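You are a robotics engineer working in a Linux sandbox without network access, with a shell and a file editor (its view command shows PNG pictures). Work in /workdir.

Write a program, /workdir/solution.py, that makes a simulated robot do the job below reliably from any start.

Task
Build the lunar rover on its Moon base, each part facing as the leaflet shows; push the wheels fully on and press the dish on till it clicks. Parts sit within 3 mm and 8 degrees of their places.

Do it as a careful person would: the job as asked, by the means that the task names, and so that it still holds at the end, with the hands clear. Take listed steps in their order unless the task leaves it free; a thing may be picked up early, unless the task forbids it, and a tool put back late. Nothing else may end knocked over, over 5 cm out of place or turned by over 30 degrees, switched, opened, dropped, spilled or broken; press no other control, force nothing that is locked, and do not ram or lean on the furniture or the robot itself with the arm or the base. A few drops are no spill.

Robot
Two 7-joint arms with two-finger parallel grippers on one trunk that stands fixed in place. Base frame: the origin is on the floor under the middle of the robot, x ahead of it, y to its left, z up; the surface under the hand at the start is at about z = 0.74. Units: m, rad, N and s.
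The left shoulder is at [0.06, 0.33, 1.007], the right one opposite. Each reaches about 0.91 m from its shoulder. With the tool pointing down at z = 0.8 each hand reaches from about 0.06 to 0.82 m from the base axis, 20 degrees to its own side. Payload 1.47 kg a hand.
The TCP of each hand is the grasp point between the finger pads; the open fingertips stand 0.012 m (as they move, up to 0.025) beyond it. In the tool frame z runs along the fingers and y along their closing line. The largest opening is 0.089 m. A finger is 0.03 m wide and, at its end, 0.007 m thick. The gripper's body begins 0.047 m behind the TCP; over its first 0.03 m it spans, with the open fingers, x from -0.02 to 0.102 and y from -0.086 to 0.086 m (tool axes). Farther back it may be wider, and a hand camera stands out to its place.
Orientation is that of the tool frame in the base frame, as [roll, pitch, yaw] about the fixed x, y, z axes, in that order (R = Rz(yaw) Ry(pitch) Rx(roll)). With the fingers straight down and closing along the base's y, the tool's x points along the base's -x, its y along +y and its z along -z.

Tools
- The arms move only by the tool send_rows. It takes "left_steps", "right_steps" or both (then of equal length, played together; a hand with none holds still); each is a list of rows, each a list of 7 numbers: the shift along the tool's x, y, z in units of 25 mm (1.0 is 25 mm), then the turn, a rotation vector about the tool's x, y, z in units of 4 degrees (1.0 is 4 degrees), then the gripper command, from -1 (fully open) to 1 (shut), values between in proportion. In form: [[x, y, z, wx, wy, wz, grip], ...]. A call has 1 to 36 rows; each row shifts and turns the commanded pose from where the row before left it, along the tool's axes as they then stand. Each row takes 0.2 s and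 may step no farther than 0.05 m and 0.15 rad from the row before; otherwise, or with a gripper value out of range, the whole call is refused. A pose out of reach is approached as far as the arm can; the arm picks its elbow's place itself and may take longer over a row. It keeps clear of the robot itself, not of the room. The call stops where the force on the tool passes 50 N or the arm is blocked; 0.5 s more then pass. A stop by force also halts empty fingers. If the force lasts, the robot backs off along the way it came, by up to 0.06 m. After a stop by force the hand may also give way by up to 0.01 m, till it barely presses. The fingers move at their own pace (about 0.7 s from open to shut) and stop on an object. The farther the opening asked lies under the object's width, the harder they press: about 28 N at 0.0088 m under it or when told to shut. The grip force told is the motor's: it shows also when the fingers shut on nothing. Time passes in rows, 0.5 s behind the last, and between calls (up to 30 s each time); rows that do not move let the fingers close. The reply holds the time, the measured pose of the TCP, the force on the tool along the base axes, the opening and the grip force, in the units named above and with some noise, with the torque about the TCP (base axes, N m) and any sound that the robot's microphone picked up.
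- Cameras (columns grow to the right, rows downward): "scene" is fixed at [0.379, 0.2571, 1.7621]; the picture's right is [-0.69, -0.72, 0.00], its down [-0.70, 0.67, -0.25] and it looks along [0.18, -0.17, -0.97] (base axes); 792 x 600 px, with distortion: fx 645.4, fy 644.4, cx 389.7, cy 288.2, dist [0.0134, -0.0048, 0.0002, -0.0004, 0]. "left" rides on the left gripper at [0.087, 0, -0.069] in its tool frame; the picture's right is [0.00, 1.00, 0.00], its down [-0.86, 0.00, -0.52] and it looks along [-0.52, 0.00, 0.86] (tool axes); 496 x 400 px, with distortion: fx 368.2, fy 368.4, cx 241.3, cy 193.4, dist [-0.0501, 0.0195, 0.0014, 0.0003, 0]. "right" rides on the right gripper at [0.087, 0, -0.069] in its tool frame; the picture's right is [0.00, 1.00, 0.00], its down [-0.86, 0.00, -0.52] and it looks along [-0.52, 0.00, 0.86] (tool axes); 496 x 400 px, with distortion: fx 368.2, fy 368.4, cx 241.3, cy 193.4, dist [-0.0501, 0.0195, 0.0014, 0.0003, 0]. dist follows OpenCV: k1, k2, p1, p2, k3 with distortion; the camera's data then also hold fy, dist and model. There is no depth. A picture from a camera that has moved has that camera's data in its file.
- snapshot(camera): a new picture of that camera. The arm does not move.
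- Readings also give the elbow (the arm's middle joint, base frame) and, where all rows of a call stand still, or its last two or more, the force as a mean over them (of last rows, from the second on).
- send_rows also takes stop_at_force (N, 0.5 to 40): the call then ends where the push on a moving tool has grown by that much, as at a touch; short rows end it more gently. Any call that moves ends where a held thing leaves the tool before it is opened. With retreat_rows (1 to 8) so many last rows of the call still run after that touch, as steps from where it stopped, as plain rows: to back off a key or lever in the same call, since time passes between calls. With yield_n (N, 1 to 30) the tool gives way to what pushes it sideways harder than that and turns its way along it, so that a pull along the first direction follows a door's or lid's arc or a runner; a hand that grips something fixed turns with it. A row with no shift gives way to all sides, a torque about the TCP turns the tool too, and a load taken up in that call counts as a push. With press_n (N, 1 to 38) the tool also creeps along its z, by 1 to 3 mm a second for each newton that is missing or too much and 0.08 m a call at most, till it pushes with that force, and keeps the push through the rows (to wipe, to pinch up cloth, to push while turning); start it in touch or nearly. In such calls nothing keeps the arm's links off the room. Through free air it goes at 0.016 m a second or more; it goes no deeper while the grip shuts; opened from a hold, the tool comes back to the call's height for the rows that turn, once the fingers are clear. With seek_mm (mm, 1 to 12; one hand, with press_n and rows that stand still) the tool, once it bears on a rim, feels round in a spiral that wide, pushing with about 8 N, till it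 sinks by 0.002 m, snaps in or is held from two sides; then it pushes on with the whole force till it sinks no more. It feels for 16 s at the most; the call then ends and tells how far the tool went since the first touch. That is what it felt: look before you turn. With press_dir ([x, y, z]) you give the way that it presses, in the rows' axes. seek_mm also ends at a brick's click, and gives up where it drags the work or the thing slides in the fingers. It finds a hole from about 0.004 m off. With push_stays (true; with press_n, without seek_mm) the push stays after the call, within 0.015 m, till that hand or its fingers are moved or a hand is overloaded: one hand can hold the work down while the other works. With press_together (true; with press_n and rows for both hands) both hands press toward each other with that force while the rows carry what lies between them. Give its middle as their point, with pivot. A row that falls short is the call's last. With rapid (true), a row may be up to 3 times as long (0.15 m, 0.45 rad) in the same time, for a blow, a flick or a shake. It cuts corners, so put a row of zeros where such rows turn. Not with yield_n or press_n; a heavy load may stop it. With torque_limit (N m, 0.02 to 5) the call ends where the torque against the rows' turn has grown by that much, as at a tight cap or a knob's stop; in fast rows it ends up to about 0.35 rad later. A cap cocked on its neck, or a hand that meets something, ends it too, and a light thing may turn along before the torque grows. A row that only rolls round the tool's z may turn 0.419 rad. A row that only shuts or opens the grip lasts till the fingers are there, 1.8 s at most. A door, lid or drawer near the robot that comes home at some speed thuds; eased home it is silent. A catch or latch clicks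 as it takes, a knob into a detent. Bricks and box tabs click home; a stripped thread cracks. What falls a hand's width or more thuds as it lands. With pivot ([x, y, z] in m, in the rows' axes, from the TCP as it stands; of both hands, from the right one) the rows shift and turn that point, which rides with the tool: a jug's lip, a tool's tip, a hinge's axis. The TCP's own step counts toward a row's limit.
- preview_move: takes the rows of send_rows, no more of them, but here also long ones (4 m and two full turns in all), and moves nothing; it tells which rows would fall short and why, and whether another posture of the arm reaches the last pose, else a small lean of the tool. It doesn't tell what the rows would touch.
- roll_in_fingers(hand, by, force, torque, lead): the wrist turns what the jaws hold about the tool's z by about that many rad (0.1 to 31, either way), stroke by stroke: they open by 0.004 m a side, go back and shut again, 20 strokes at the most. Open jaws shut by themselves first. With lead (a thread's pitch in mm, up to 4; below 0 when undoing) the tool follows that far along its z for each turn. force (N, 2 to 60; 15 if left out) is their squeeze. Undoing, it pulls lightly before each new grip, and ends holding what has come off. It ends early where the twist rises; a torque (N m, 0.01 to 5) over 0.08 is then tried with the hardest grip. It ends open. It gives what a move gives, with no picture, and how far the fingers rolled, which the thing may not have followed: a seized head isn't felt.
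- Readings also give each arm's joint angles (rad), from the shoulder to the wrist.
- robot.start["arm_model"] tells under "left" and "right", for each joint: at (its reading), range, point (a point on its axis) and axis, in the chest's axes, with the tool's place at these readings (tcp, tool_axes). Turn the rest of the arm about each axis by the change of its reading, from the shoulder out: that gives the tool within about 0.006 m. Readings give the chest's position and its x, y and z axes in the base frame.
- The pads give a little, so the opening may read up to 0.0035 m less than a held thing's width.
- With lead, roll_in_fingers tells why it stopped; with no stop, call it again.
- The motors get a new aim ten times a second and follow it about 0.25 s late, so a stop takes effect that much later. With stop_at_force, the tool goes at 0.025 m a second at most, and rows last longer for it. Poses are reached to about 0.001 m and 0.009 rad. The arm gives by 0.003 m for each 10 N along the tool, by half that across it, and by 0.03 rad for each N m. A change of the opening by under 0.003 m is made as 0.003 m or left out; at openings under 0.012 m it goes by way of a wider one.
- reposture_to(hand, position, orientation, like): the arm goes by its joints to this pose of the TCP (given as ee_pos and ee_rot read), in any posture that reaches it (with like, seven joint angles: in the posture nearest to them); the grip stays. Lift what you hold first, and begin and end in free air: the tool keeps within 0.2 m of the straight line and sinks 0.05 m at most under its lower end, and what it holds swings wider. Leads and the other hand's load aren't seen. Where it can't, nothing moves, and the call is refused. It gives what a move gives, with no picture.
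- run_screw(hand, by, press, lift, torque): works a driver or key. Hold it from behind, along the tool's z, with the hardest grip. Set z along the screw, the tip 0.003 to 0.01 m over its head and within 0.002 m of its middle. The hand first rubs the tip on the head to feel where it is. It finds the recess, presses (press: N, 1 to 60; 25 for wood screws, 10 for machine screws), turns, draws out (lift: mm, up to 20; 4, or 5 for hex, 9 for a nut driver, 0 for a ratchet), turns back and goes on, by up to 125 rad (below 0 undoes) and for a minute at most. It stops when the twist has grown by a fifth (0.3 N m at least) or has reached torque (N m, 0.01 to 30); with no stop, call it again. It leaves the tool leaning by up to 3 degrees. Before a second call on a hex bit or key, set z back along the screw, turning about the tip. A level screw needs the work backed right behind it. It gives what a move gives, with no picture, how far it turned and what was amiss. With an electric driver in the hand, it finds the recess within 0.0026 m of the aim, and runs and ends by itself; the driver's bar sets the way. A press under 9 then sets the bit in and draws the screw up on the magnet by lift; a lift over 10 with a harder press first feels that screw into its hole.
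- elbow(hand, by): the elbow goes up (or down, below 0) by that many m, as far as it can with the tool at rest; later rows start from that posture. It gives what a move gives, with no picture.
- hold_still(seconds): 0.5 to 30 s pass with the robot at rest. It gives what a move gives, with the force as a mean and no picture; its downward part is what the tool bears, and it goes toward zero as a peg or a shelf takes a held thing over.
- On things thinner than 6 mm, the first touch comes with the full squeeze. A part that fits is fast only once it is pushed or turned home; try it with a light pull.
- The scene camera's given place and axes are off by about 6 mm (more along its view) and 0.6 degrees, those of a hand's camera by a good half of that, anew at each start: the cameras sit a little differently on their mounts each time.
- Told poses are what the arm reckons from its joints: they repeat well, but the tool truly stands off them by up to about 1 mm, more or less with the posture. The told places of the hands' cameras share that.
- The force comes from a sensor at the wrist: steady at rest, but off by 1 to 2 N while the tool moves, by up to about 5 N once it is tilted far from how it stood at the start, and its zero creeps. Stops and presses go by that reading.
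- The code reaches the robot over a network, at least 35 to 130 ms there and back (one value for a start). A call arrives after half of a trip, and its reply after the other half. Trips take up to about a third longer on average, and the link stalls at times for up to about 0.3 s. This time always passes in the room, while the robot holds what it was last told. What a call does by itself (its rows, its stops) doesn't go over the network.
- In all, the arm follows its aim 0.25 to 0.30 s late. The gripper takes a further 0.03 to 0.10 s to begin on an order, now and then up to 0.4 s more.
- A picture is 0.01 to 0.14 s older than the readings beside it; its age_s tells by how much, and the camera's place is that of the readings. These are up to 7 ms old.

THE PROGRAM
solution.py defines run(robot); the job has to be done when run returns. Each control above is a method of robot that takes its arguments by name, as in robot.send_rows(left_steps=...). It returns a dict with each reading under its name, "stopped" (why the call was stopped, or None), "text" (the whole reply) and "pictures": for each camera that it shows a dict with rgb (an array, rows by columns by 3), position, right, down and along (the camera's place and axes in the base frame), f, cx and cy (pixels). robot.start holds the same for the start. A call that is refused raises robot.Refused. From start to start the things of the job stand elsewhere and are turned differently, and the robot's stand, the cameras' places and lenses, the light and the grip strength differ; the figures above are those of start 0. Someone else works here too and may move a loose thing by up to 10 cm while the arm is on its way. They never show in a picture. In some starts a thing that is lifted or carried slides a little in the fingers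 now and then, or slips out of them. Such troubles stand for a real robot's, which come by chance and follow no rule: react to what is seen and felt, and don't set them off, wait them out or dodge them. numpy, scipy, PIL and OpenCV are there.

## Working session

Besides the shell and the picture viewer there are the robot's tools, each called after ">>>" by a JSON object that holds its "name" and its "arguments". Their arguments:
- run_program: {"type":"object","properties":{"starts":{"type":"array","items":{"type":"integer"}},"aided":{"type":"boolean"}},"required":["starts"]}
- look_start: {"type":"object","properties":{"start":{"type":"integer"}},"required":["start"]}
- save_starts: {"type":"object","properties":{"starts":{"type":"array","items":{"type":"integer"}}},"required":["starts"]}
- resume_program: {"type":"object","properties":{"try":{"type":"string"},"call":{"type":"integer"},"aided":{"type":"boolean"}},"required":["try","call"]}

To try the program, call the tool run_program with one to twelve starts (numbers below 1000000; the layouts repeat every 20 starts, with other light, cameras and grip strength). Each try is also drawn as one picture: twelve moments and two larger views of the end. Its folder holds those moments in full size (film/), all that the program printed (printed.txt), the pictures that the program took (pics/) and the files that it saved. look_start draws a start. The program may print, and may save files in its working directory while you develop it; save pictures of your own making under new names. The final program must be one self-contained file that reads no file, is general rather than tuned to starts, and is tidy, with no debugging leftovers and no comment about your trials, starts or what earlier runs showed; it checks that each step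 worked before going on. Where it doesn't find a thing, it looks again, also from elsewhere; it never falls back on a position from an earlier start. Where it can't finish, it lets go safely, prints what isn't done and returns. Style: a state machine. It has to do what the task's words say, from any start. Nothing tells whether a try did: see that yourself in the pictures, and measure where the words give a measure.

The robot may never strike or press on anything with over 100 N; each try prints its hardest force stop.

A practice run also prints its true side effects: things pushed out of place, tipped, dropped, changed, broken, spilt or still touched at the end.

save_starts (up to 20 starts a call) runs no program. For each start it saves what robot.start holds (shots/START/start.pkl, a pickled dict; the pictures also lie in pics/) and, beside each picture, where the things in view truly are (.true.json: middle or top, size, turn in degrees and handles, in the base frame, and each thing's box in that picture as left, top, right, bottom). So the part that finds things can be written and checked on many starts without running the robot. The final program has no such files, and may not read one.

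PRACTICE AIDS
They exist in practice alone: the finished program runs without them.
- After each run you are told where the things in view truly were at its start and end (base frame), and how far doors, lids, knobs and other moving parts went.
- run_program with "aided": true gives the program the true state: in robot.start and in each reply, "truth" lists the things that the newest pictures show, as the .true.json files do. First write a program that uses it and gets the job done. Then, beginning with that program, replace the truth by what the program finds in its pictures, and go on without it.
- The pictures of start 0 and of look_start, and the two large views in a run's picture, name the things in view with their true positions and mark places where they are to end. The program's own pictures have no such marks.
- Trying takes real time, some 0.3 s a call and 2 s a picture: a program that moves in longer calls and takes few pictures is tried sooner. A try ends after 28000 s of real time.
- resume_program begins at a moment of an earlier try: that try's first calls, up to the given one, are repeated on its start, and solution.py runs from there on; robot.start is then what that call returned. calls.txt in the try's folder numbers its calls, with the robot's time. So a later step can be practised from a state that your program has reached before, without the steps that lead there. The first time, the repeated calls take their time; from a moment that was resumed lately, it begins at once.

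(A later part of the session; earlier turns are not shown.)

View /workdir/pics/m.png

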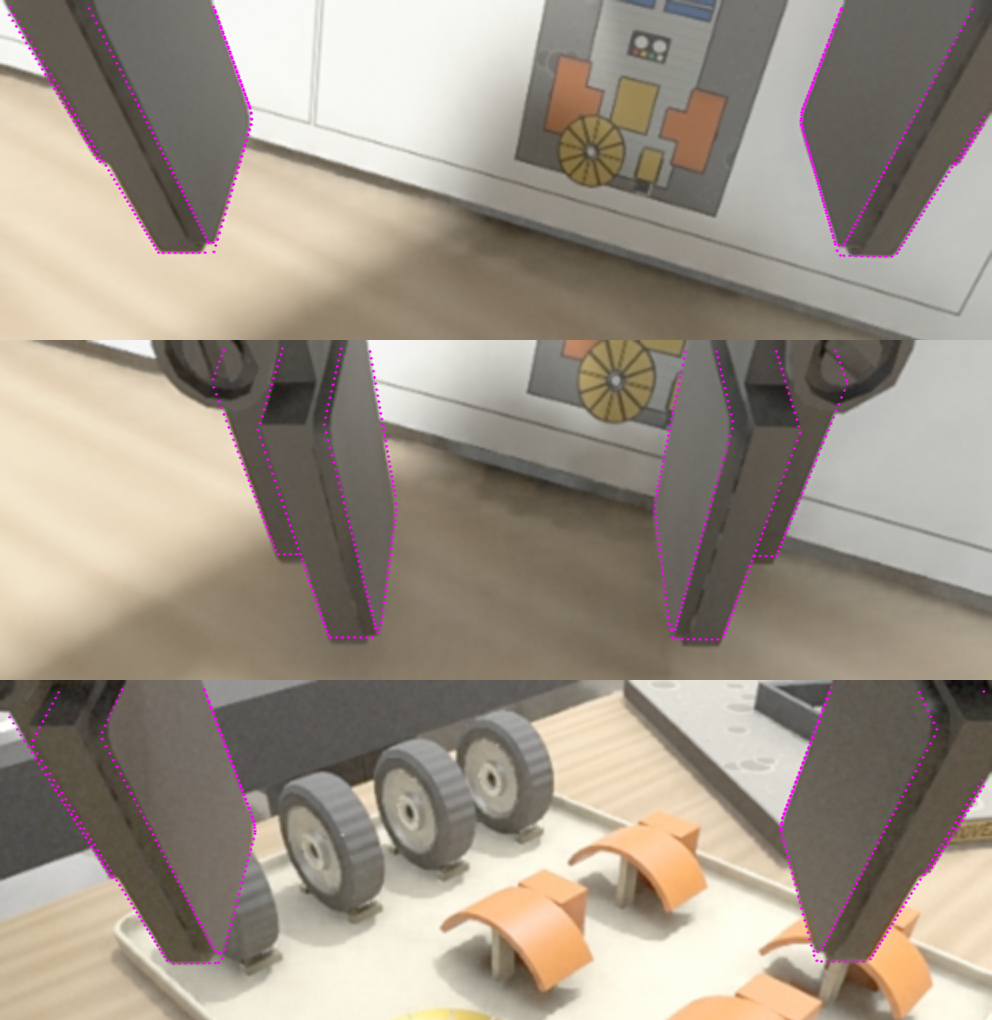

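```bash
cd /workdir; ls -la dev; wc -l dev/*.py
```

```text
total 40448
drwxr-xr-x 2 agent agent     4096 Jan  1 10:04 .
drwxr-xr-x 7 agent agent     4096 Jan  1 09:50 ..
-rw-r--r-- 1 agent agent     3307 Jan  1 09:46 ba.py
-rw-r--r-- 1 agent agent 41248117 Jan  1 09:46 c12.pkl
-rw-r--r-- 1 agent agent      666 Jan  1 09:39 e1.py
-rw-r--r-- 1 agent agent     1362 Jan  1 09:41 e2.py
-rw-r--r-- 1 agent agent     1927 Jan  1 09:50 e3.py
-rw-r--r-- 1 agent agent     1191 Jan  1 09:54 e4.py
-rw-r--r-- 1 agent agent     1721 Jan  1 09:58 e5.py
-rw-r--r-- 1 agent agent    22236 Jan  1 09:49 fit12.pkl
-rw-r--r-- 1 agent agent      991 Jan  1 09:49 fit12.py
-rw-r--r-- 1 agent agent     1220 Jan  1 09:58 fit5.py
-rw-r--r-- 1 agent agent    27845 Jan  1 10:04 fitall.pkl
-rw-r--r-- 1 agent agent     2416 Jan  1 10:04 fitall.py
-rw-r--r-- 1 agent agent      860 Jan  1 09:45 mont.py
-rw-r--r-- 1 agent agent     4912 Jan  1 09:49 offfit.py
-rw-r--r-- 1 agent agent     1769 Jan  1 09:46 ortho.py
-rw-r--r-- 1 agent agent     5696 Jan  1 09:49 p1_geom.py
-rw-r--r-- 1 agent agent     5658 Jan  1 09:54 p2_models.py
-rw-r--r-- 1 agent agent     4644 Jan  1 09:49 p3_view.py
-rw-r--r-- 1 agent agent     2932 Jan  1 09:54 p4_fit.py
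-rw-r--r-- 1 agent agent     5624 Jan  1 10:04 pmodels.py
-rw-r--r-- 1 agent agent      485 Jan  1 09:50 show12.py
-rw-r--r-- 1 agent agent      674 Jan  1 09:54 t_fing.py
-rw-r--r-- 1 agent agent     1567 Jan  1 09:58 xhead.py
-rw-r--r-- 1 agent agent     4017 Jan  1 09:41 xlib.py
   64 dev/ba.py
   14 dev/e1.py
   28 dev/e2.py
   34 dev/e3.py
   19 dev/e4.py
   27 dev/e5.py
   11 dev/fit12.py
   17 dev/fit5.py
   39 dev/fitall.py
   18 dev/mont.py
   80 dev/offfit.py
   29 dev/ortho.py
  151 dev/p1_geom.py
  116 dev/p2_models.py
   85 dev/p3_view.py
   58 dev/p4_fit.py
  103 dev/pmodels.py
   10 dev/show12.py
   13 dev/t_fing.py
   22 dev/xhead.py
   79 dev/xlib.py
 1017 total
```

```bash
cd /workdir/dev; cat p1_geom.py p2_models.py
```

```text
import cv2
import numpy as np
from scipy.spatial.transform import Rotation

MM = 1e-3
DEG = np.pi / 180
EX, EY, EZ = np.eye(3)


# ---------------------------------------------------------------- poses

def frame(position=(0, 0, 0), rotation=None):
    """4 x 4 pose from a position and a rotation matrix."""
    pose = np.eye(4)
    pose[:3, 3] = position
    if rotation is not None:
        pose[:3, :3] = rotation
    return pose


def rot(vector):
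    return Rotation.from_rotvec(np.array(vector, float)).as_matrix()


def rotvec(matrix):
    return Rotation.from_matrix(matrix[:3, :3]).as_rotvec()


def planar(x, y, z, yaw=0.0):
    return frame((x, y, z), rot(EZ * yaw))


def inverse(pose):
    return frame(-pose[:3, :3].T @ pose[:3, 3], pose[:3, :3].T)


def apply(pose, points):
    return np.asarray(points) @ pose[:3, :3].T + pose[:3, 3]


def nudge(twist):
    """Pose from a shift and a rotation vector."""
    return frame(twist[:3], rot(twist[3:]))


def twist_of(pose):
    return np.r_[pose[:3, 3], rotvec(pose)]


def yaw_of(pose):
    return float(np.arctan2(pose[1, 0], pose[0, 0]))


def wrap(angle, period=2 * np.pi):
    return (angle + period / 2) % period - period / 2


def unit(vectors):
    return vectors / np.maximum(np.linalg.norm(vectors, axis=-1, keepdims=True), 1e-12)


# ---------------------------------------------------------------- shapes

WHITE, GREY, BLACK, ORANGE, BLUE, GOLD = range(6)


class Shape:
    """A part's surface, given in mm and kept in m: triangles that hide things, edges that show."""

    def __init__(self):
        self.tris = np.zeros((0, 3, 3))
        self.tri_paint = np.zeros(0, int)
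        self.ends = np.zeros((0, 2, 3))
        self.normals = np.zeros((0, 2, 3))
        self.crease = np.zeros(0)
        self.outline = np.zeros(0)
        self.paint = np.zeros(0, int)

    def _edges(self, start, end, normal_a, normal_b, crease, outline, paint):
        count = len(start)
        self.ends = np.r_[self.ends, np.stack([start, end], 1)]
        self.normals = np.r_[self.normals, np.stack([normal_a, normal_b], 1)]
        self.crease = np.r_[self.crease, np.broadcast_to(crease, count)]
        self.outline = np.r_[self.outline, np.broadcast_to(outline, count)]
        self.paint = np.r_[self.paint, np.full(count, paint)]

    def loft(self, rings, paint, crease=0.5, outline=1.0):
        """A solid through rings of equally many points; crease and outline weigh its edges."""
        a = np.array(rings, float) * MM
        b = np.roll(a, -1, 1)
        centres = np.broadcast_to(a.mean(1, keepdims=True), a.shape)
        tris = np.concatenate([np.stack(corners, -2).reshape(-1, 3, 3) for corners in (
            (a[:-1], b[:-1], b[1:]), (a[:-1], b[1:], a[1:]),
            (centres[0], b[0], a[0]), (centres[-1], a[-1], b[-1]))])
        if np.linalg.det(tris).sum() < 0:
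            return self.loft(np.array(rings)[:, ::-1], paint, crease, outline)
        side = unit(np.cross(b[1:] - a[:-1], a[1:] - b[:-1]))
        first = unit(np.cross(b[0] - centres[0], a[0] - centres[0]))
        last = unit(np.cross(a[-1] - centres[-1], b[-1] - centres[-1]))
        faces = np.concatenate([first[None], side, last[None]])
        for edge in ((a, b, faces[:-1], faces[1:]), (a[:-1], a[1:], side, np.roll(side, 1, 1))):
            start, end, one, other = (item.reshape(-1, 3) for item in edge)
            sharp = np.sum(one * other, 1) < np.cos(35 * DEG)
            self._edges(start, end, one, other, crease * sharp, outline, paint)
        self.tris = np.r_[self.tris, tris]
        self.tri_paint = np.r_[self.tri_paint, np.full(len(tris), paint)]
        return self

    def box(self, x, y, z, paint, **weights):
        corners = [(x[0], y[0]), (x[1], y[0]), (x[1], y[1]), (x[0], y[1])]
        return self.loft([[(u, v, w) for u, v in corners] for w in z], paint, **weights)

    def lathe(self, profile, paint, centre=(0, 0, 0), axis=2, sides=20, **weights):
        """A turned solid; the profile lists (radius, place along the axis)."""
        return self.loft([circle(r, h, axis, sides) + centre for r, h in profile], paint, **weights)

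    def mark(self, points, normal, weight=1.0, closed=False):
        """A painted line on a face with that normal."""
        points = np.array(points, float) * MM
        start, end = (points, np.roll(points, -1, 0)) if closed else (points[:-1], points[1:])
        normal = np.broadcast_to(normal, start.shape)
        self._edges(start, end, normal, normal, weight, 0.0, WHITE)
        return self


def circle(radius, height, axis=2, sides=20):
    angle = (np.arange(sides) + 0.5) * 2 * np.pi / sides
    radius = radius * (1 + (np.pi / sides) ** 2 / 3)
    ring = np.c_[radius * np.cos(angle), radius * np.sin(angle), np.full(sides, height)]
    return np.roll(ring, (axis + 1) % 3, axis=1)


def span(middle, size):
    return middle - size / 2, middle + size / 2


def hidden(points, tris, margin=0.4 * MM):
    """Which points lie behind the triangles; all in camera axes."""
    if not len(points) or not len(tris):
        return np.zeros(len(points), bool)
    flat = tris[..., :2] / np.maximum(tris[..., 2:], 1e-3)
    seen = points[:, :2] / points[:, 2:]
    near = np.all((flat.max(1) >= seen.min(0)) & (flat.min(1) <= seen.max(0)), 1)
    tris = tris[near & (tris[..., 2].min(1) > 0.01)]
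    tris = tris[np.linalg.det(tris) < -1e-13]
    if not len(tris):
        return np.zeros(len(points), bool)
    dual = np.linalg.inv(tris).astype(np.float32)
    points = (points - margin * unit(points)).astype(np.float32)
    a, b, c = (points @ dual[:, :, k].T for k in range(3))
    return np.any((a >= 0) & (b >= 0) & (c >= 0) & (a + b + c > 1), 1)
# ---------------------------------------------------------------- the kit
# Every part has its origin under the middle of its socket; +y is the rover's rear.

def trapezoid(front_half, rear_half, front, rear, z):
    return [(-front_half, front, z), (front_half, front, z), (rear_half, rear, z), (-rear_half, rear, z)]


def base_shape():
    shape = Shape().box((-84.9, 84.9), (-124.5, 124.5), (0, 15), GREY, crease=1.0)
    shape.loft([trapezoid(16.8, 27.1, -45.8, 40.1, 15), trapezoid(16.8, 27.1, -45.8, 40.1, 31.3),
                trapezoid(13.8, 23.1, -42.4, 36.6, 31.3), trapezoid(12.4, 21.7, -41, 35.2, 29.9),
                trapezoid(12.4, 21.7, -41, 35.2, 15)], BLACK)
    for x, y, radius in ((-66.9, 97.4, 9.7), (-18.6, 86.1, 6.6), (-18.2, 61.8, 7.5), (-34.4, 44.4, 8.6),
                         (47.2, 75.2, 9.5), (-53.2, 7.3, 6), (37.7, -52.7, 4.6), (-60.6, -90, 5.7),
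                         (16.8, -106.4, 9.4)):
        shape.mark(circle(radius, 15, 2, 12) + (x, y, 0), EZ, 0.5, closed=True)
    return shape


def chassis_shape():
    shape = Shape().box((-42.4, 42.4), (-114.9, 99.9), (26.4, 33.7), WHITE)
    shape.loft([trapezoid(11.5, 20.5, -40, 34, z) for z in (0, 26.4)], BLACK, crease=0, outline=0.1)
    stud, faint = (33.7, 44), {"crease": 0.4, "outline": 0.4}
    for side in (-1, 1):
        for y in (-68, 68):
            shape.lathe([(3, side * 46.2), (3, side * 65.6), (2, side * 66.6)], GREY, (0, y, 30), 0, 12, crease=0)
            shape.lathe([(3.9, side * 42.4), (3.9, side * 46.2)], BLACK, (0, y, 30), 0, 12)
            shape.box(span(side * 33, 6.8), span(y, 12.8), stud, WHITE, **faint)
        shape.box(span(side * 21, 15.8), span(22, 9.8), stud, WHITE, **faint)
    shape.box(span(0, 13.8), span(-20, 6.8), stud, WHITE, **faint)
    shape.box(span(24, 7.9), span(-103, 7.9), stud, WHITE, **faint)
    shape.lathe([(4.4, stud[0]), (4.4, stud[1])], WHITE, (-24, -103, 0), 2, 12, **faint)
    shape.box(span(0, 29.2), (-79.7, -44.6), (33.7, 51.7), GOLD)
    shape.box(span(0, 29.7), (60.3, 93.7), (33.7, 51.6), WHITE, **faint)
    for y in (66.1, 69.1, 85.1, 88.1):
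        shape.mark([(-15, y, 51.9), (15, y, 51.9)], EZ)
    return shape


def wheel_shape():
    shape = Shape().lathe([(18.4, -5), (18.4, -8.6), (24.5, -8.6), (26.8, -6.6), (26.8, 6.6), (24.5, 8.6),
                           (18.4, 8.6), (18.4, 5)], BLACK, axis=0, sides=36, crease=0)
    shape.lathe([(7, -8.1), (7, 8.1)], GREY, axis=0, sides=16, crease=0.2, outline=0.2)
    for side in (-1, 1):
        shape.mark(circle(18.4, side * 8.6, 0, 24), side * EX, closed=True)
        shape.mark(circle(3.1, side * 8.1, 0, 12), side * EX, closed=True)
    return shape


def fender_shape():
    shape = Shape().box(span(0, 14.7), span(0, 21.8), (0, 28.3), ORANGE)
    section = ((7.2, 29.7), (33, 29.7), (33, 32.5), (7.2, 32.5))
    return shape.loft([[(x, r * np.sin(a), r * np.cos(a) - 4.2) for x, r in section]
                       for a in np.linspace(-59.4, 59.4, 17) * DEG], ORANGE, crease=0.2)


def seat_shape():
    shape = Shape().box(span(0, 30), span(0, 26), (0, 12), GREY, crease=0.3, outline=0.4)
    shape.box(span(0, 33.5), (-16.5, 16.8), (12, 16.3), BLUE, crease=0.3)
    shape.box(span(0, 33.3), (11.5, 16.9), (16.3, 45), BLUE, crease=0.3)
    for y in (-9.75, -7.45, 1.25, 3.55):
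        shape.mark([(-16.7, y, 16.5), (16.7, y, 16.5)], EZ)
    for z in (25.15, 27.45, 35.05, 37.35):
        shape.mark([(-16.7, 11.2, z), (16.7, 11.2, z)], -EY, 0.5)
        shape.mark([(-16.7, 17.2, z), (16.7, 17.2, z)], EY, 0.5)
    return shape


def console_shape():
    shape = Shape().box(span(0, 23.7), span(0, 15.8), (0, 22.5), BLACK, crease=0.1)
    shape.box(span(0, 27.5), span(0, 15.6), (22.5, 41), BLACK, crease=0.2)
    for x in (-7, 7):
        shape.mark(circle(4.4, 41, 2, 12) + (x, 2.4, 0), EZ, closed=True)
        shape.mark(circle(4.7, 7.8, 1, 12) + (x, 0, 34.2), EY, closed=True)
    return shape


def camera_shape():
    shape = Shape().box(span(0, 17.9), span(0, 17.9), (0, 11.6), GREY)
    shape.box(span(0, 8.5), span(0, 8), (11.6, 22.4), GREY, crease=0.2, outline=0.5)
    shape.box(span(0, 15.4), (-9.7, 13.7), (22.4, 37.4), GOLD)
    return shape.lathe([(5.6, -9.7), (5.6, -20.7)], BLACK, (0, 0, 29.9), 1, 16, crease=0.2)


def mast_shape():
    shape = Shape().lathe([(9.5, 0), (9.5, 12), (5.9, 12), (5.9, 55), (8, 55), (8, 58), (4, 58), (4, 65.2)], WHITE)
    for z in (34.3, 38):
        ring = circle(6.1, z, 2, 16)
        shape.mark(ring, unit((ring + np.roll(ring, -1, 0)) * (1, 1, 0)), 1.5, closed=True)
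    return shape


def dish_shape():
    shape = Shape().lathe([(8.9, 0), (8.9, 11)], GREY)
    shape.lathe([(8.9, 11), (17.4, 12), (27, 18.1), (27, 20.8), (17.4, 14.5), (6, 11.9)], GOLD, sides=36, crease=0.3)
    return shape.lathe([(6, 11.9), (6, 32.6)], GREY)


def finger_reach(opening):
    """How far the fingertips stand beyond the TCP."""
    return np.sqrt(0.055 ** 2 - ((opening - 0.0183) / 2) ** 2) - 0.030


def fingers_shape(opening):
    """Both fingers in the tool's axes, a little larger than they are."""
    tip, inner = finger_reach(opening) / MM, opening / 2 / MM
    shape = Shape()
    for side in (-1, 1):
        shape.box((-16, 16), (side * (inner - 0.3), side * (inner + 8)), (tip - 42, tip + 1), BLACK)
        shape.box((-11, 11), (side * (inner + 1), side * (inner + 18)), (tip - 75, tip - 14), BLACK)
    return shape


SHAPES = {"base": base_shape(), "chassis": chassis_shape(), "wheel": wheel_shape(), "fender": fender_shape(),
          "seat": seat_shape(), "console": console_shape(), "camera": camera_shape(), "mast": mast_shape(),
          "dish": dish_shape()}
```

```bash
cd /workdir/dev; cat p3_view.py p4_fit.py xlib.py xhead.py
```

```text
# ---------------------------------------------------------------- pictures

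def pose_of(picture):
    axes = np.array([picture["right"], picture["down"], picture["along"]], float).T
    u, _, vt = np.linalg.svd(axes)
    return frame(picture["position"], u @ vt)


class View:
    """A picture with its lens and its camera's pose."""

    def __init__(self, picture, correction=np.eye(4)):
        self.rgb = cv2.GaussianBlur(np.asarray(picture["rgb"], np.float32), (0, 0), 0.6)
        self.size = np.array(self.rgb.shape[1::-1])
        self.focal = np.array([picture["f"], picture.get("fy", picture["f"])], float)
        self.centre = np.array([picture["cx"], picture["cy"]], float)
        self.dist = np.array(picture.get("dist", np.zeros(5)), float)
        self.told = pose_of(picture)
        self.pose = self.told @ correction
        self.blockers = np.zeros((0, 3, 3))

    def pixels(self, points):
        """Pixels of points given in the camera's axes."""
        depth = np.maximum(points[..., 2], 1e-3)
        x, y = np.clip(points[..., 0] / depth, -1.2, 1.2), np.clip(points[..., 1] / depth, -1.2, 1.2)
        k1, k2, p1, p2, k3 = self.dist
        rr = x * x + y * y
        gain = 1 + rr * (k1 + rr * (k2 + rr * k3))
        return np.stack([x * gain + 2 * p1 * x * y + p2 * (rr + 2 * x * x),
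                         y * gain + p1 * (rr + 2 * y * y) + 2 * p2 * x * y], -1) * self.focal + self.centre

    def project(self, points):
        return self.pixels(apply(inverse(self.pose), points))

    def inside(self, pixels, border=3):
        return np.all((pixels >= border) & (pixels <= self.size - 1 - border), -1)

    def on_plane(self, pixels, height):
        """Where the rays of these pixels meet a level plane."""
        matrix = np.array([[self.focal[0], 0, self.centre[0]], [0, self.focal[1], self.centre[1]], [0, 0, 1]])
        flat = cv2.undistortPoints(np.array(pixels, float).reshape(-1, 1, 2), matrix, self.dist).reshape(-1, 2)
        rays = np.c_[flat, np.ones(len(flat))] @ self.pose[:3, :3].T
        return self.pose[:3, 3] + rays * (height - self.pose[2, 3]) / np.minimum(rays[:, 2:], -0.05)


def lookup(image, pixels):
    pixels = pixels.astype(np.float32)
    return cv2.remap(image, pixels[..., 0], pixels[..., 1], cv2.INTER_LINEAR, borderMode=cv2.BORDER_REPLICATE)


class Trace:
    """Points along the edges of a shape that a view should show."""

    def __init__(self, shape, local, view, blockers, spacing=3.0):
        eye = inverse(local)[:3, 3]
        facing = np.einsum("eki,ei->ek", shape.normals, unit(eye - shape.ends.mean(1)))
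        rim = (facing[:, 0] > 0) != (facing[:, 1] > 0)
        weight = np.where(rim, shape.outline, shape.crease * (facing.min(1) > 0.12))
        edges = np.flatnonzero(weight > 0)
        ends = view.pixels(apply(local, shape.ends[edges]))
        reach = np.r_[0, np.cumsum(np.minimum(np.linalg.norm(ends[:, 1] - ends[:, 0], axis=1), 600))]
        marks = np.arange(spacing / 2, reach[-1], spacing)
        index = np.searchsorted(reach, marks) - 1
        edge, share = edges[index], (marks - reach[index]) / np.diff(reach)[index]
        way = shape.ends[edge, 1] - shape.ends[edge, 0]
        points = shape.ends[edge, 0] + way * share[:, None]
        seen = apply(local, points)
        pixels = view.pixels(seen)
        keep = view.inside(pixels) & (seen[:, 2] > 0.03)
        keep[keep] = ~hidden(seen[keep], np.r_[apply(local, shape.tris), blockers])
        self.edge, self.share, self.points, self.pixels = edge[keep], share[keep], points[keep], pixels[keep]
        self.weight, self.rim, self.paint = weight[self.edge], rim[self.edge], shape.paint[self.edge]
        ahead = view.pixels(apply(local, self.points + 0.1 * MM * unit(way[keep]))) - self.pixels
        outward = view.pixels(apply(local, self.points + 0.1 * MM * shape.normals[self.edge].sum(1))) - self.pixels
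        normal = unit(ahead[:, ::-1] * (1, -1))
        self.normal = normal * np.where(np.sum(normal * outward, 1) < 0, -1, 1)[:, None]

    def contrast(self, view, offsets):
        """How strong an edge the picture has at each offset (pixels, half a pixel apart) across each point."""
        offsets = np.r_[offsets[0] - 1, offsets[0] - 0.5, offsets, offsets[-1] + 0.5, offsets[-1] + 1]
        across = self.pixels[:, None] + offsets[None, :, None] * self.normal[:, None]
        along = self.normal[:, None, ::-1] * (1, -1)
        colour = sum(lookup(view.rgb, across + k * along) for k in (-1.2, 0, 1.2)) / 3
        step = colour[:, 3:-1] - colour[:, 1:-3]
        return np.linalg.norm(step, axis=2), (colour[:, 4:] + colour[:, :-4]).mean(2) / 2
# ---------------------------------------------------------------- fitting shapes to pictures

def blockers_in(view, others):
    """The triangles of the fingers and of other things (shape, pose), in the camera's axes."""
    to_camera = inverse(view.pose)
    return np.concatenate([view.blockers] + [apply(to_camera @ pose, shape.tris) for shape, pose in others])


def slopes(trace, local, view):
    """How each point of a trace moves across its edge: with the thing's twist, and with the camera's."""
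    seen = apply(local, trace.points)
    steps = view.pixels(seen[:, None] + 1e-5 * np.eye(3)) - trace.pixels[:, None]
    slope = np.einsum("nki,ni->nk", steps, trace.normal) / 1e-5
    own = slope @ local[:3, :3]
    return np.c_[own, np.cross(trace.points, own)], -np.c_[slope, np.cross(seen, slope)]


def match(trace, view, sigma):
    """The offset of the picture's edge from each point of a trace, and how much to trust it."""
    limit = max(2.0, np.ceil(2.5 * sigma))
    offsets = np.arange(-limit, limit + 0.01, 0.5)
    step, level = trace.contrast(view, offsets)
    strength = (step / (level + 40))[:, 1:-1]
    clear = strength ** 2 / (strength ** 2 + 0.08 ** 2)
    clear *= (step[:, 1:-1] >= step[:, :-2]) & (step[:, 1:-1] > step[:, 2:])
    best = np.argmax(clear * np.sqrt(strength) * np.exp(-0.5 * (offsets[1:-1] / sigma) ** 2), 1)
    rows = np.arange(len(best))
    before, peak, after = (step[rows, best + k] for k in range(3))
    offset = offsets[best + 1] + np.clip(0.25 * (before - after) / np.minimum(before - 2 * peak + after, -1e-6), -0.5, 0.5)
    return offset, clear[rows, best] * np.exp(-0.5 * (offset / sigma) ** 2)


def refine(shape, pose, views, slack, others=(), sigmas=(3, 2, 1.5, 1, 0.8)):
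    """Fits a shape's pose to the views' edges. slack: how far it may go (mm and degrees, own axes).

    Gives the pose and the share of the shape's edges that the pictures bear out.
    """
    stiffness = np.diag(1 / (np.array(slack, float) * np.repeat((MM, DEG), 3)) ** 2)
    blockers = [blockers_in(view, others) for view in views]
    start, support = pose, 0.0
    for sigma in sigmas:
        normal, pull = stiffness.copy(), -stiffness @ twist_of(inverse(start) @ pose)
        found = expected = 0.0
        for view, blocker in zip(views, blockers):
            local = inverse(view.pose) @ pose
            trace = Trace(shape, local, view, blocker)
            if len(trace.edge) < 8:
                continue
            offset, trust = match(trace, view, sigma)
            slope = slopes(trace, local, view)[0]
            weighted = slope.T * (trust * trace.weight) / max(sigma, 1.0) ** 2
            normal += weighted @ slope
            pull += weighted @ offset
            found += trust @ trace.weight
            expected += trace.weight.sum()
        pose = pose @ nudge(np.linalg.solve(normal, pull))
        support = found / (expected + 5)
    return pose, support
import numpy as np, pickle, time
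from scipy.spatial.transform import Rotation as Rot
def Rz(a): return Rot.from_euler('z',a).as_matrix()
def Ry(a): return Rot.from_euler('y',a).as_matrix()
def Rx(a): return Rot.from_euler('x',a).as_matrix()
D=np.pi/180
DOWN=np.diag([-1.,1.,-1.])
CAMP=np.array([0.087,0,-0.069])
CAMR=np.array([[0,1,0],[-0.8563,0,-0.5166],[-0.5166,0,0.8563]]).T
def ori(yaw,tilt=0): return Rz(yaw*D)@Ry(-tilt*D)@DOWN
class X:
    def __init__(s,robot):
        s.r=robot; s.last=robot.start; s.grip={'left':-1,'right':-1}; s.log=[]; s.yaw={'left':0.,'right':0.}; s.tilt={'left':0.,'right':0.}
    def pose(s,h):
        return np.array(s.last[h+'_ee_pos']),Rot.from_euler('xyz',s.last[h+'_ee_rot']).as_matrix()
    def rows(s,h,p,R,step=0.04,ang=0.13,frm=None):
        p0,R0=frm or s.pose(h)
        rv=Rot.from_matrix(R0.T@R).as_rotvec()
        n=int(max(1,np.ceil(np.linalg.norm(p-p0)/step),np.ceil(np.linalg.norm(rv)/ang)))
        out=[]
        for i in range(n):
            Ri=R0@Rot.from_rotvec(rv*i/n).as_matrix()
            out.append(list(Ri.T@(p-p0)/n/0.025)+list(rv/n/(4*D))+[s.grip[h]])
        return [[float(v) for v in r] for r in out]
    def send(s,h,rows,**k):
        t=time.time()
        s.last=s.r.send_rows(**{h+'_steps':rows},**k)
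        s.dt=time.time()-t
        return s.last
    def move(s,h,p,R,step=0.04,ang=0.13,**k):
        p=np.array(p,float)
        rows=s.rows(h,p,R,step,ang)
        for i in range(0,len(rows),36):
            s.send(h,rows[i:i+36],**k)
        q,Q=s.pose(h)
        print('move',h,np.round(p,4),'err mm',np.round((q-p)*1000,1),'deg',np.round(Rot.from_matrix(R.T@Q).as_rotvec()/D,2),'F',s.last[h+'_wrist_force'],'t',s.last['clock'],'stop',s.last['stopped'],'real %.1f'%s.dt,list(s.last['pictures']))
    def go(s,h,p,yaw,tilt=0,step=0.04,ang=0.13,quiet=False,**k):
        p=np.array(p,float); p0,R0=s.pose(h)
        y0,t0=s.yaw[h],s.tilt[h]
        n=int(max(1,np.ceil(np.linalg.norm(p-p0)/step),np.ceil(np.hypot(yaw-y0,tilt-t0)*D/ang)))
        rows=[]; pp,Rp=p0,R0
        for i in range(1,n+1):
            a=i/n; q=p0+(p-p0)*a; Q=ori(y0+(yaw-y0)*a,t0+(tilt-t0)*a)
            rows.append([float(v) for v in list(Rp.T@(q-pp)/0.025)+list(Rot.from_matrix(Rp.T@Q).as_rotvec()/(4*D))+[s.grip[h]]])
            pp,Rp=q,Q
        for i in range(0,len(rows),36):
            s.send(h,rows[i:i+36],**k)
            if s.last['stopped']: break
        s.yaw[h],s.tilt[h]=yaw,tilt
        q,Q=s.pose(h)
        if not quiet or s.last['stopped']: print('go',h,np.round(p,4),yaw,tilt,'err',np.round((q-p)*1000,1),np.round(Rot.from_matrix(Rp.T@Q).as_rotvec()/D,1),'F',s.last[h+'_wrist_force'],'t',s.last['clock'],s.last['stopped'],'j7',s.last[h+'_joint angles'][6])
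    def view(s,h,target,dist,yaw,pitch,tag='',zmin=0.83,**k):
        R=ori(yaw,pitch-31.1); al=R@CAMR[:,2]
        p=np.array(target)-al*dist-R@CAMP
        if p[2]<zmin: print('low',p); p[2]=zmin
        s.go(h,p,yaw,pitch-31.1,quiet=True,**k)
        s.r.hold_still(seconds=0.5)
        s.last=s.r.hold_still(seconds=0.5) if False else s.last
        s.snap(h,tag)
    def setgrip(s,h,w):
        s.grip[h]=float(np.clip(1-2*w/0.0887,-1,1))
        s.send(h,[[0,0,0,0,0,0,s.grip[h]]])
        print('grip',h,w,s.last[h+'_opening'],s.last[h+'_finger_force'],s.last['clock'])
    def snap(s,cam,tag=''):
        t=time.time()
        r=s.r.snapshot(camera=cam)
        pic=dict(r['pictures'][cam]); pic['tag']=tag; pic['cam']=cam
        pic['reading']={k:v for k,v in s.last.items() if k!='pictures'}
        pic['snapreading']={k:v for k,v in r.items() if k!='pictures'}
        s.log.append(pic)
        return r
    def look(s,h,target,dist,yaw,pitch,**k):
        """camera looks at target from dist; yaw: heading of view; pitch: angle of view off straight down"""
        R=Rz(yaw*D)@Ry(-(pitch-31.1)*D)@DOWN
        al=R@CAMR[:,2]
        p=np.array(target)-al*dist-R@CAMP
        s.move(h,p,R,**k)
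    def save(s,name='log.pkl'):
        pickle.dump(s.log,open(name,'wb'))
MOUNT=frame([0.087,0,-0.069],rot(-EY*np.arctan2(.5166,.8563))@np.array([[0,1,0],[-1,0,0],[0,0,1.]]).T)
HE={'left':nudge(np.array([1.9,-2.4,2.6,-2.5,5.5,-5.3])*1e-3),'right':nudge(np.array([1.0,1.2,-3.1,0,6.6,4.4])*1e-3)}
class Y(X):
    def still(s,t=0.5):
        s.last=s.r.hold_still(seconds=t); return s.last
    def rep(s,tag,h):
        print(tag,s.last[h+'_ee_pos'],s.last[h+'_ee_rot'],'F',s.last[h+'_wrist_force'],'T',s.last[h+'_wrist_torque'],'o',s.last[h+'_opening'],s.last[h+'_finger_force'],(s.last['stopped'] or '')[:70],s.last['clock'],[(k,v) for k,v in s.last.items() if not k.startswith(('left','right','chest')) and k not in('stopped','text','clock','pictures','truth')])
    def see(s,h,tag=''):
        s.still(); s.snap(h,tag); v=View(s.log[-1],HE[h]); v.tool=v.told@inverse(MOUNT); v.tool[:3,3]=s.last[h+'_ee_pos']; v.pose=v.tool@MOUNT@HE[h]
        v.blockers=apply(inverse(v.pose)@v.tool,fingers_shape(s.last[h+'_opening']).tris)
        return v
    def fine(s,h,p,yaw,tilt=0,n=2):
        for k in range(n):
            q,Q=s.pose(h); d=np.array(p)-q
            if k and np.linalg.norm(d)<0.0005: break
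            s.go(h,p,yaw,tilt,quiet=True); s.still()
        print('fine',((s.pose(h)[0]-p)*1e3).round(1))
    def rel(s,h,d,w=(0,0,0),n=1,**k):
        p,R=s.pose(h)
        row=[float(v) for v in list(R.T@np.array(d)/n/0.025)+list(R.T@np.array(w)/n/(4*D))+[s.grip[h]]]
        s.send(h,[row]*n,**k)
def show(tag,T,q=None): print(tag,(T[:3,3]*1e3).round(2),(Rotation.from_matrix(T[:3,:3]).as_euler('xyz')/DEG).round(2),q and round(q,2))
```

View /workdir/start0/pics/000_scene.png

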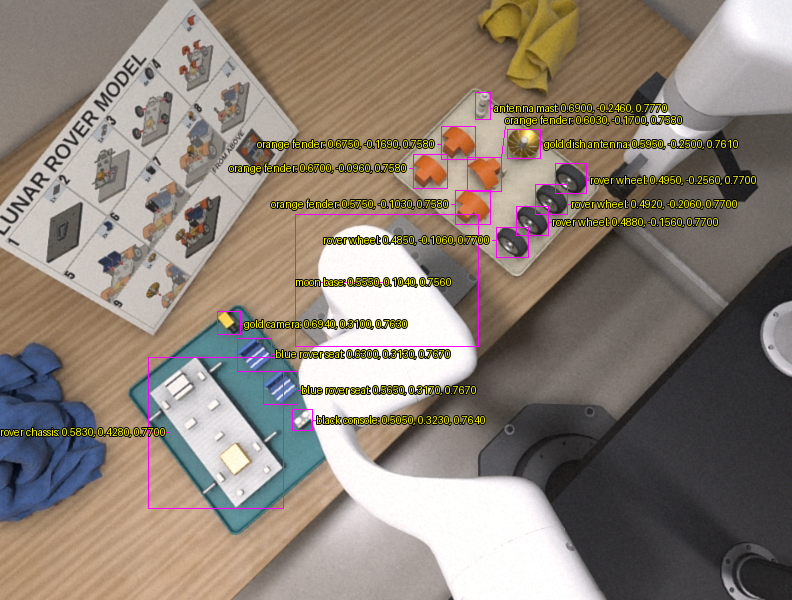

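```bash
cd /workdir; cat shots/12/pics/000_scene.true.json | head -c 2500; echo; ls shots/12 shots/12/pics; ls runs; python3 - <<'E'
import pickle
d=pickle.load(open('shots/12/start.pkl','rb'))
print(d.keys()); print(d['arm_model']['left']); print(d['text'][:1500])
print({k:(v if k!='rgb' else v.shape) for k,v in d['pictures']['left'].items()})
E
```

```text
{"time_s": 0.0, "things": [{"name": "moon base", "centre": [0.505, 0.021, 0.756], "size": [0.17, 0.25, 0.032], "yaw": 57.0, "tilt": 0, "foot_top_z": [0.74, 0.772], "box": [340, 228, 551, 394]}, {"name": "rover chassis", "centre": [0.537, 0.319, 0.77], "size": [0.134, 0.215, 0.052], "yaw": -90.0, "tilt": 0, "foot_top_z": [0.744, 0.796], "box": [173, 374, 392, 525]}, {"name": "rover wheel", "centre": [0.445, -0.19, 0.77], "size": [0.053, 0.053, 0.018], "yaw": -114.0, "tilt": 90, "foot_top_z": [0.744, 0.797], "box": [525, 198, 565, 235]}, {"name": "orange fender", "centre": [0.535, -0.193, 0.758], "size": [0.04, 0.056, 0.028], "yaw": -90.0, "tilt": 0, "foot_top_z": [0.744, 0.773], "box": [469, 188, 510, 221]}, {"name": "rover wheel", "centre": [0.445, -0.24, 0.77], "size": [0.053, 0.053, 0.018], "yaw": -114.0, "tilt": 90, "foot_top_z": [0.744, 0.797], "box": [539, 180, 577, 215]}, {"name": "orange fender", "centre": [0.535, -0.266, 0.758], "size": [0.04, 0.056, 0.028], "yaw": -90.0, "tilt": 0, "foot_top_z": [0.744, 0.773], "box": [489, 165, 529, 196]}, {"name": "rover wheel", "centre": [0.445, -0.29, 0.77], "size": [0.053, 0.053, 0.018], "yaw": -114.0, "tilt": 90, "foot_top_z": [0.744, 0.797], "box": [551, 163, 589, 198]}, {"name": "orange fender", "centre": [0.63, -0.193, 0.758], "size": [0.04, 0.056, 0.028], "yaw": -90.0, "tilt": 0, "foot_top_z": [0.744, 0.773], "box": [412, 173, 425, 201]}, {"name": "rover wheel", "centre":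 [0.445, -0.34, 0.77], "size": [0.053, 0.053, 0.018], "yaw": -114.0, "tilt": 90, "foot_top_z": [0.744, 0.797], "box": [563, 148, 600, 182]}, {"name": "orange fender", "centre": [0.63, -0.266, 0.758], "size": [0.04, 0.056, 0.028], "yaw": -90.0, "tilt": 0, "foot_top_z": [0.744, 0.773], "box": [439, 149, 473, 171]}, {"name": "blue rover seat", "centre": [0.525, 0.207, 0.767], "size": [0.034, 0.034, 0.046], "yaw": -90.0, "tilt": 0, "foot_top_z": [0.744, 0.79], "box": [327, 354, 370, 408]}, {"name": "blue rover seat", "centre": [0.59, 0.207, 0.767], "size": [0.034, 0.034, 0.046], "yaw": -90.0, "tilt": 0, "foot_top_z": [0.744, 0.79], "box": [279, 333, 321, 386]}, {"name": "black console", "centre": [0.465, 0.21, 0.764], "size": [0.028, 0.016, 0.041], "yaw": -90.0, "tilt": 0, "foot_top_z": [0.744, 0.785], "box": [382, 383, 407, 428]}, {"name": "gold camera", "centre": [0.654, 0.207, 0.763], "size": [0.018, 0.035, 0.038], "yaw": -90.0, "tilt": 0, "foot_top_z": [0.744, 0.782], "box": [239, 323, 271, 361]}, {"name": "antenna mast", "centre": [0.64
shots/12:
pics
start.pkl

shots/12/pics:
000_left.json
000_left.png
000_left.true.json
000_right.json
000_right.png
000_right.true.json
000_scene.json
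000_scene.png
000_scene.true.json
002_start19
003_start12
004_start12
005_start12
006_start12
dict_keys(['stopped', 'text', 'clock', 'left_ee_pos', 'left_ee_rot', 'left_wrist_force', 'left_wrist_torque', 'left_opening', 'left_finger_force', 'left_joint angles', 'left_elbow', 'right_ee_pos', 'right_ee_rot', 'right_wrist_force', 'right_wrist_torque', 'right_opening', 'right_finger_force', 'right_joint angles', 'right_elbow', 'chest position', 'chest axes', 'pictures', 'arm_model'])
{'at': [0.49498, -0.05428, 0.04712, 1.99718, 0.00262, 1.19922, -2.59984], 'range': [[-3.05433, 3.05433], [-2.02458, 2.05949], [-3.05433, 3.05433], [-0.05236, 3.15905], [-3.05433, 3.05433], [-1.65806, 3.10669], [-3.05433, 3.05433]], 'point': [[0.06, 0.33, 0.0], [0.06, 0.33, 0.0], [0.046, 0.3376, 0.2926], [0.0909, 0.3105, 0.2954], [0.3884, 0.1315, 0.2431], [0.3884, 0.1315, 0.2431], [0.4535, 0.0924, 0.146]], 'axis': [[0.0, 0.0, -1.0], [0.475, 0.88, 0.0], [0.0478, -0.0258, -0.9985], [0.5159, 0.8566, 0.0026], [-0.7985, 0.4798, 0.3637], [0.5151, 0.8571, 0.0002], [0.0003, -0.0004, 1.0]], 'slides': [False, False, False, False, False, False, False], 'tcp': [0.4535, 0.0924, -0.0038], 'tool_axes': [[-1.0, -0.0006, 0.0003], [-0.0006, 1.0, 0.0004], [-0.0003, 0.0004, -1.0]]}
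clock: 0.0
left_ee_pos: [0.4536, 0.0925, 1.0034]
left_ee_rot: [-3.142, 0.0, -3.14]
left_wrist_force: [0.0, -0.1, 0.1]
left_wrist_torque: [0.02, 0.0, 0.0]
left_opening: 0.0888
left_finger_force: 0.0
left_joint angles: [0.496, -0.054, 0.047, 1.997, 0.002, 1.199, -2.601]
left_elbow: [0.091, 0.3111, 1.3021]
right_ee_pos: [0.4175, -0.3359, 1.0629]
right_ee_rot: [3.141, 0.0, 3.141]
right_wrist_force: [0.0, 0.1, -0.1]
right_wrist_torque: [-0.01, 0.0, 0.0]
right_opening: 0.0888
right_finger_force: 0.0
right_joint angles: [1.042, -0.651, -0.773, 2.145, -0.438, 1.503, -2.728]
right_elbow: [0.0171, -0.476, 1.2629]
chest position: [-0.0, -0.0001, 1.0069]
chest axes: [[1.0, 0.0004, 0.0], [-0.0004, 1.0, 0.0], [0.0, 0.0, 1.0]]
{'position': array([0.3671, 0.0915, 1.0725]), 'right': array([-5.0e-04,  1.0e+00,  1.5e-03]), 'down': array([ 8.559e-01, -4.000e-04,  5.171e-01]), 'along': array([ 0.5171,  0.0016, -0.8559]), 'f': 368.2, 'cx': 241.3, 'cy': 193.4, 'fy': 368.4, 'dist': array([-0.0501,  0.0195,  0.0014,  0.0003,  0.    ]), 'model': 'radial', 'age_s': 0.045, 'rgb': (400, 496, 3)}
```

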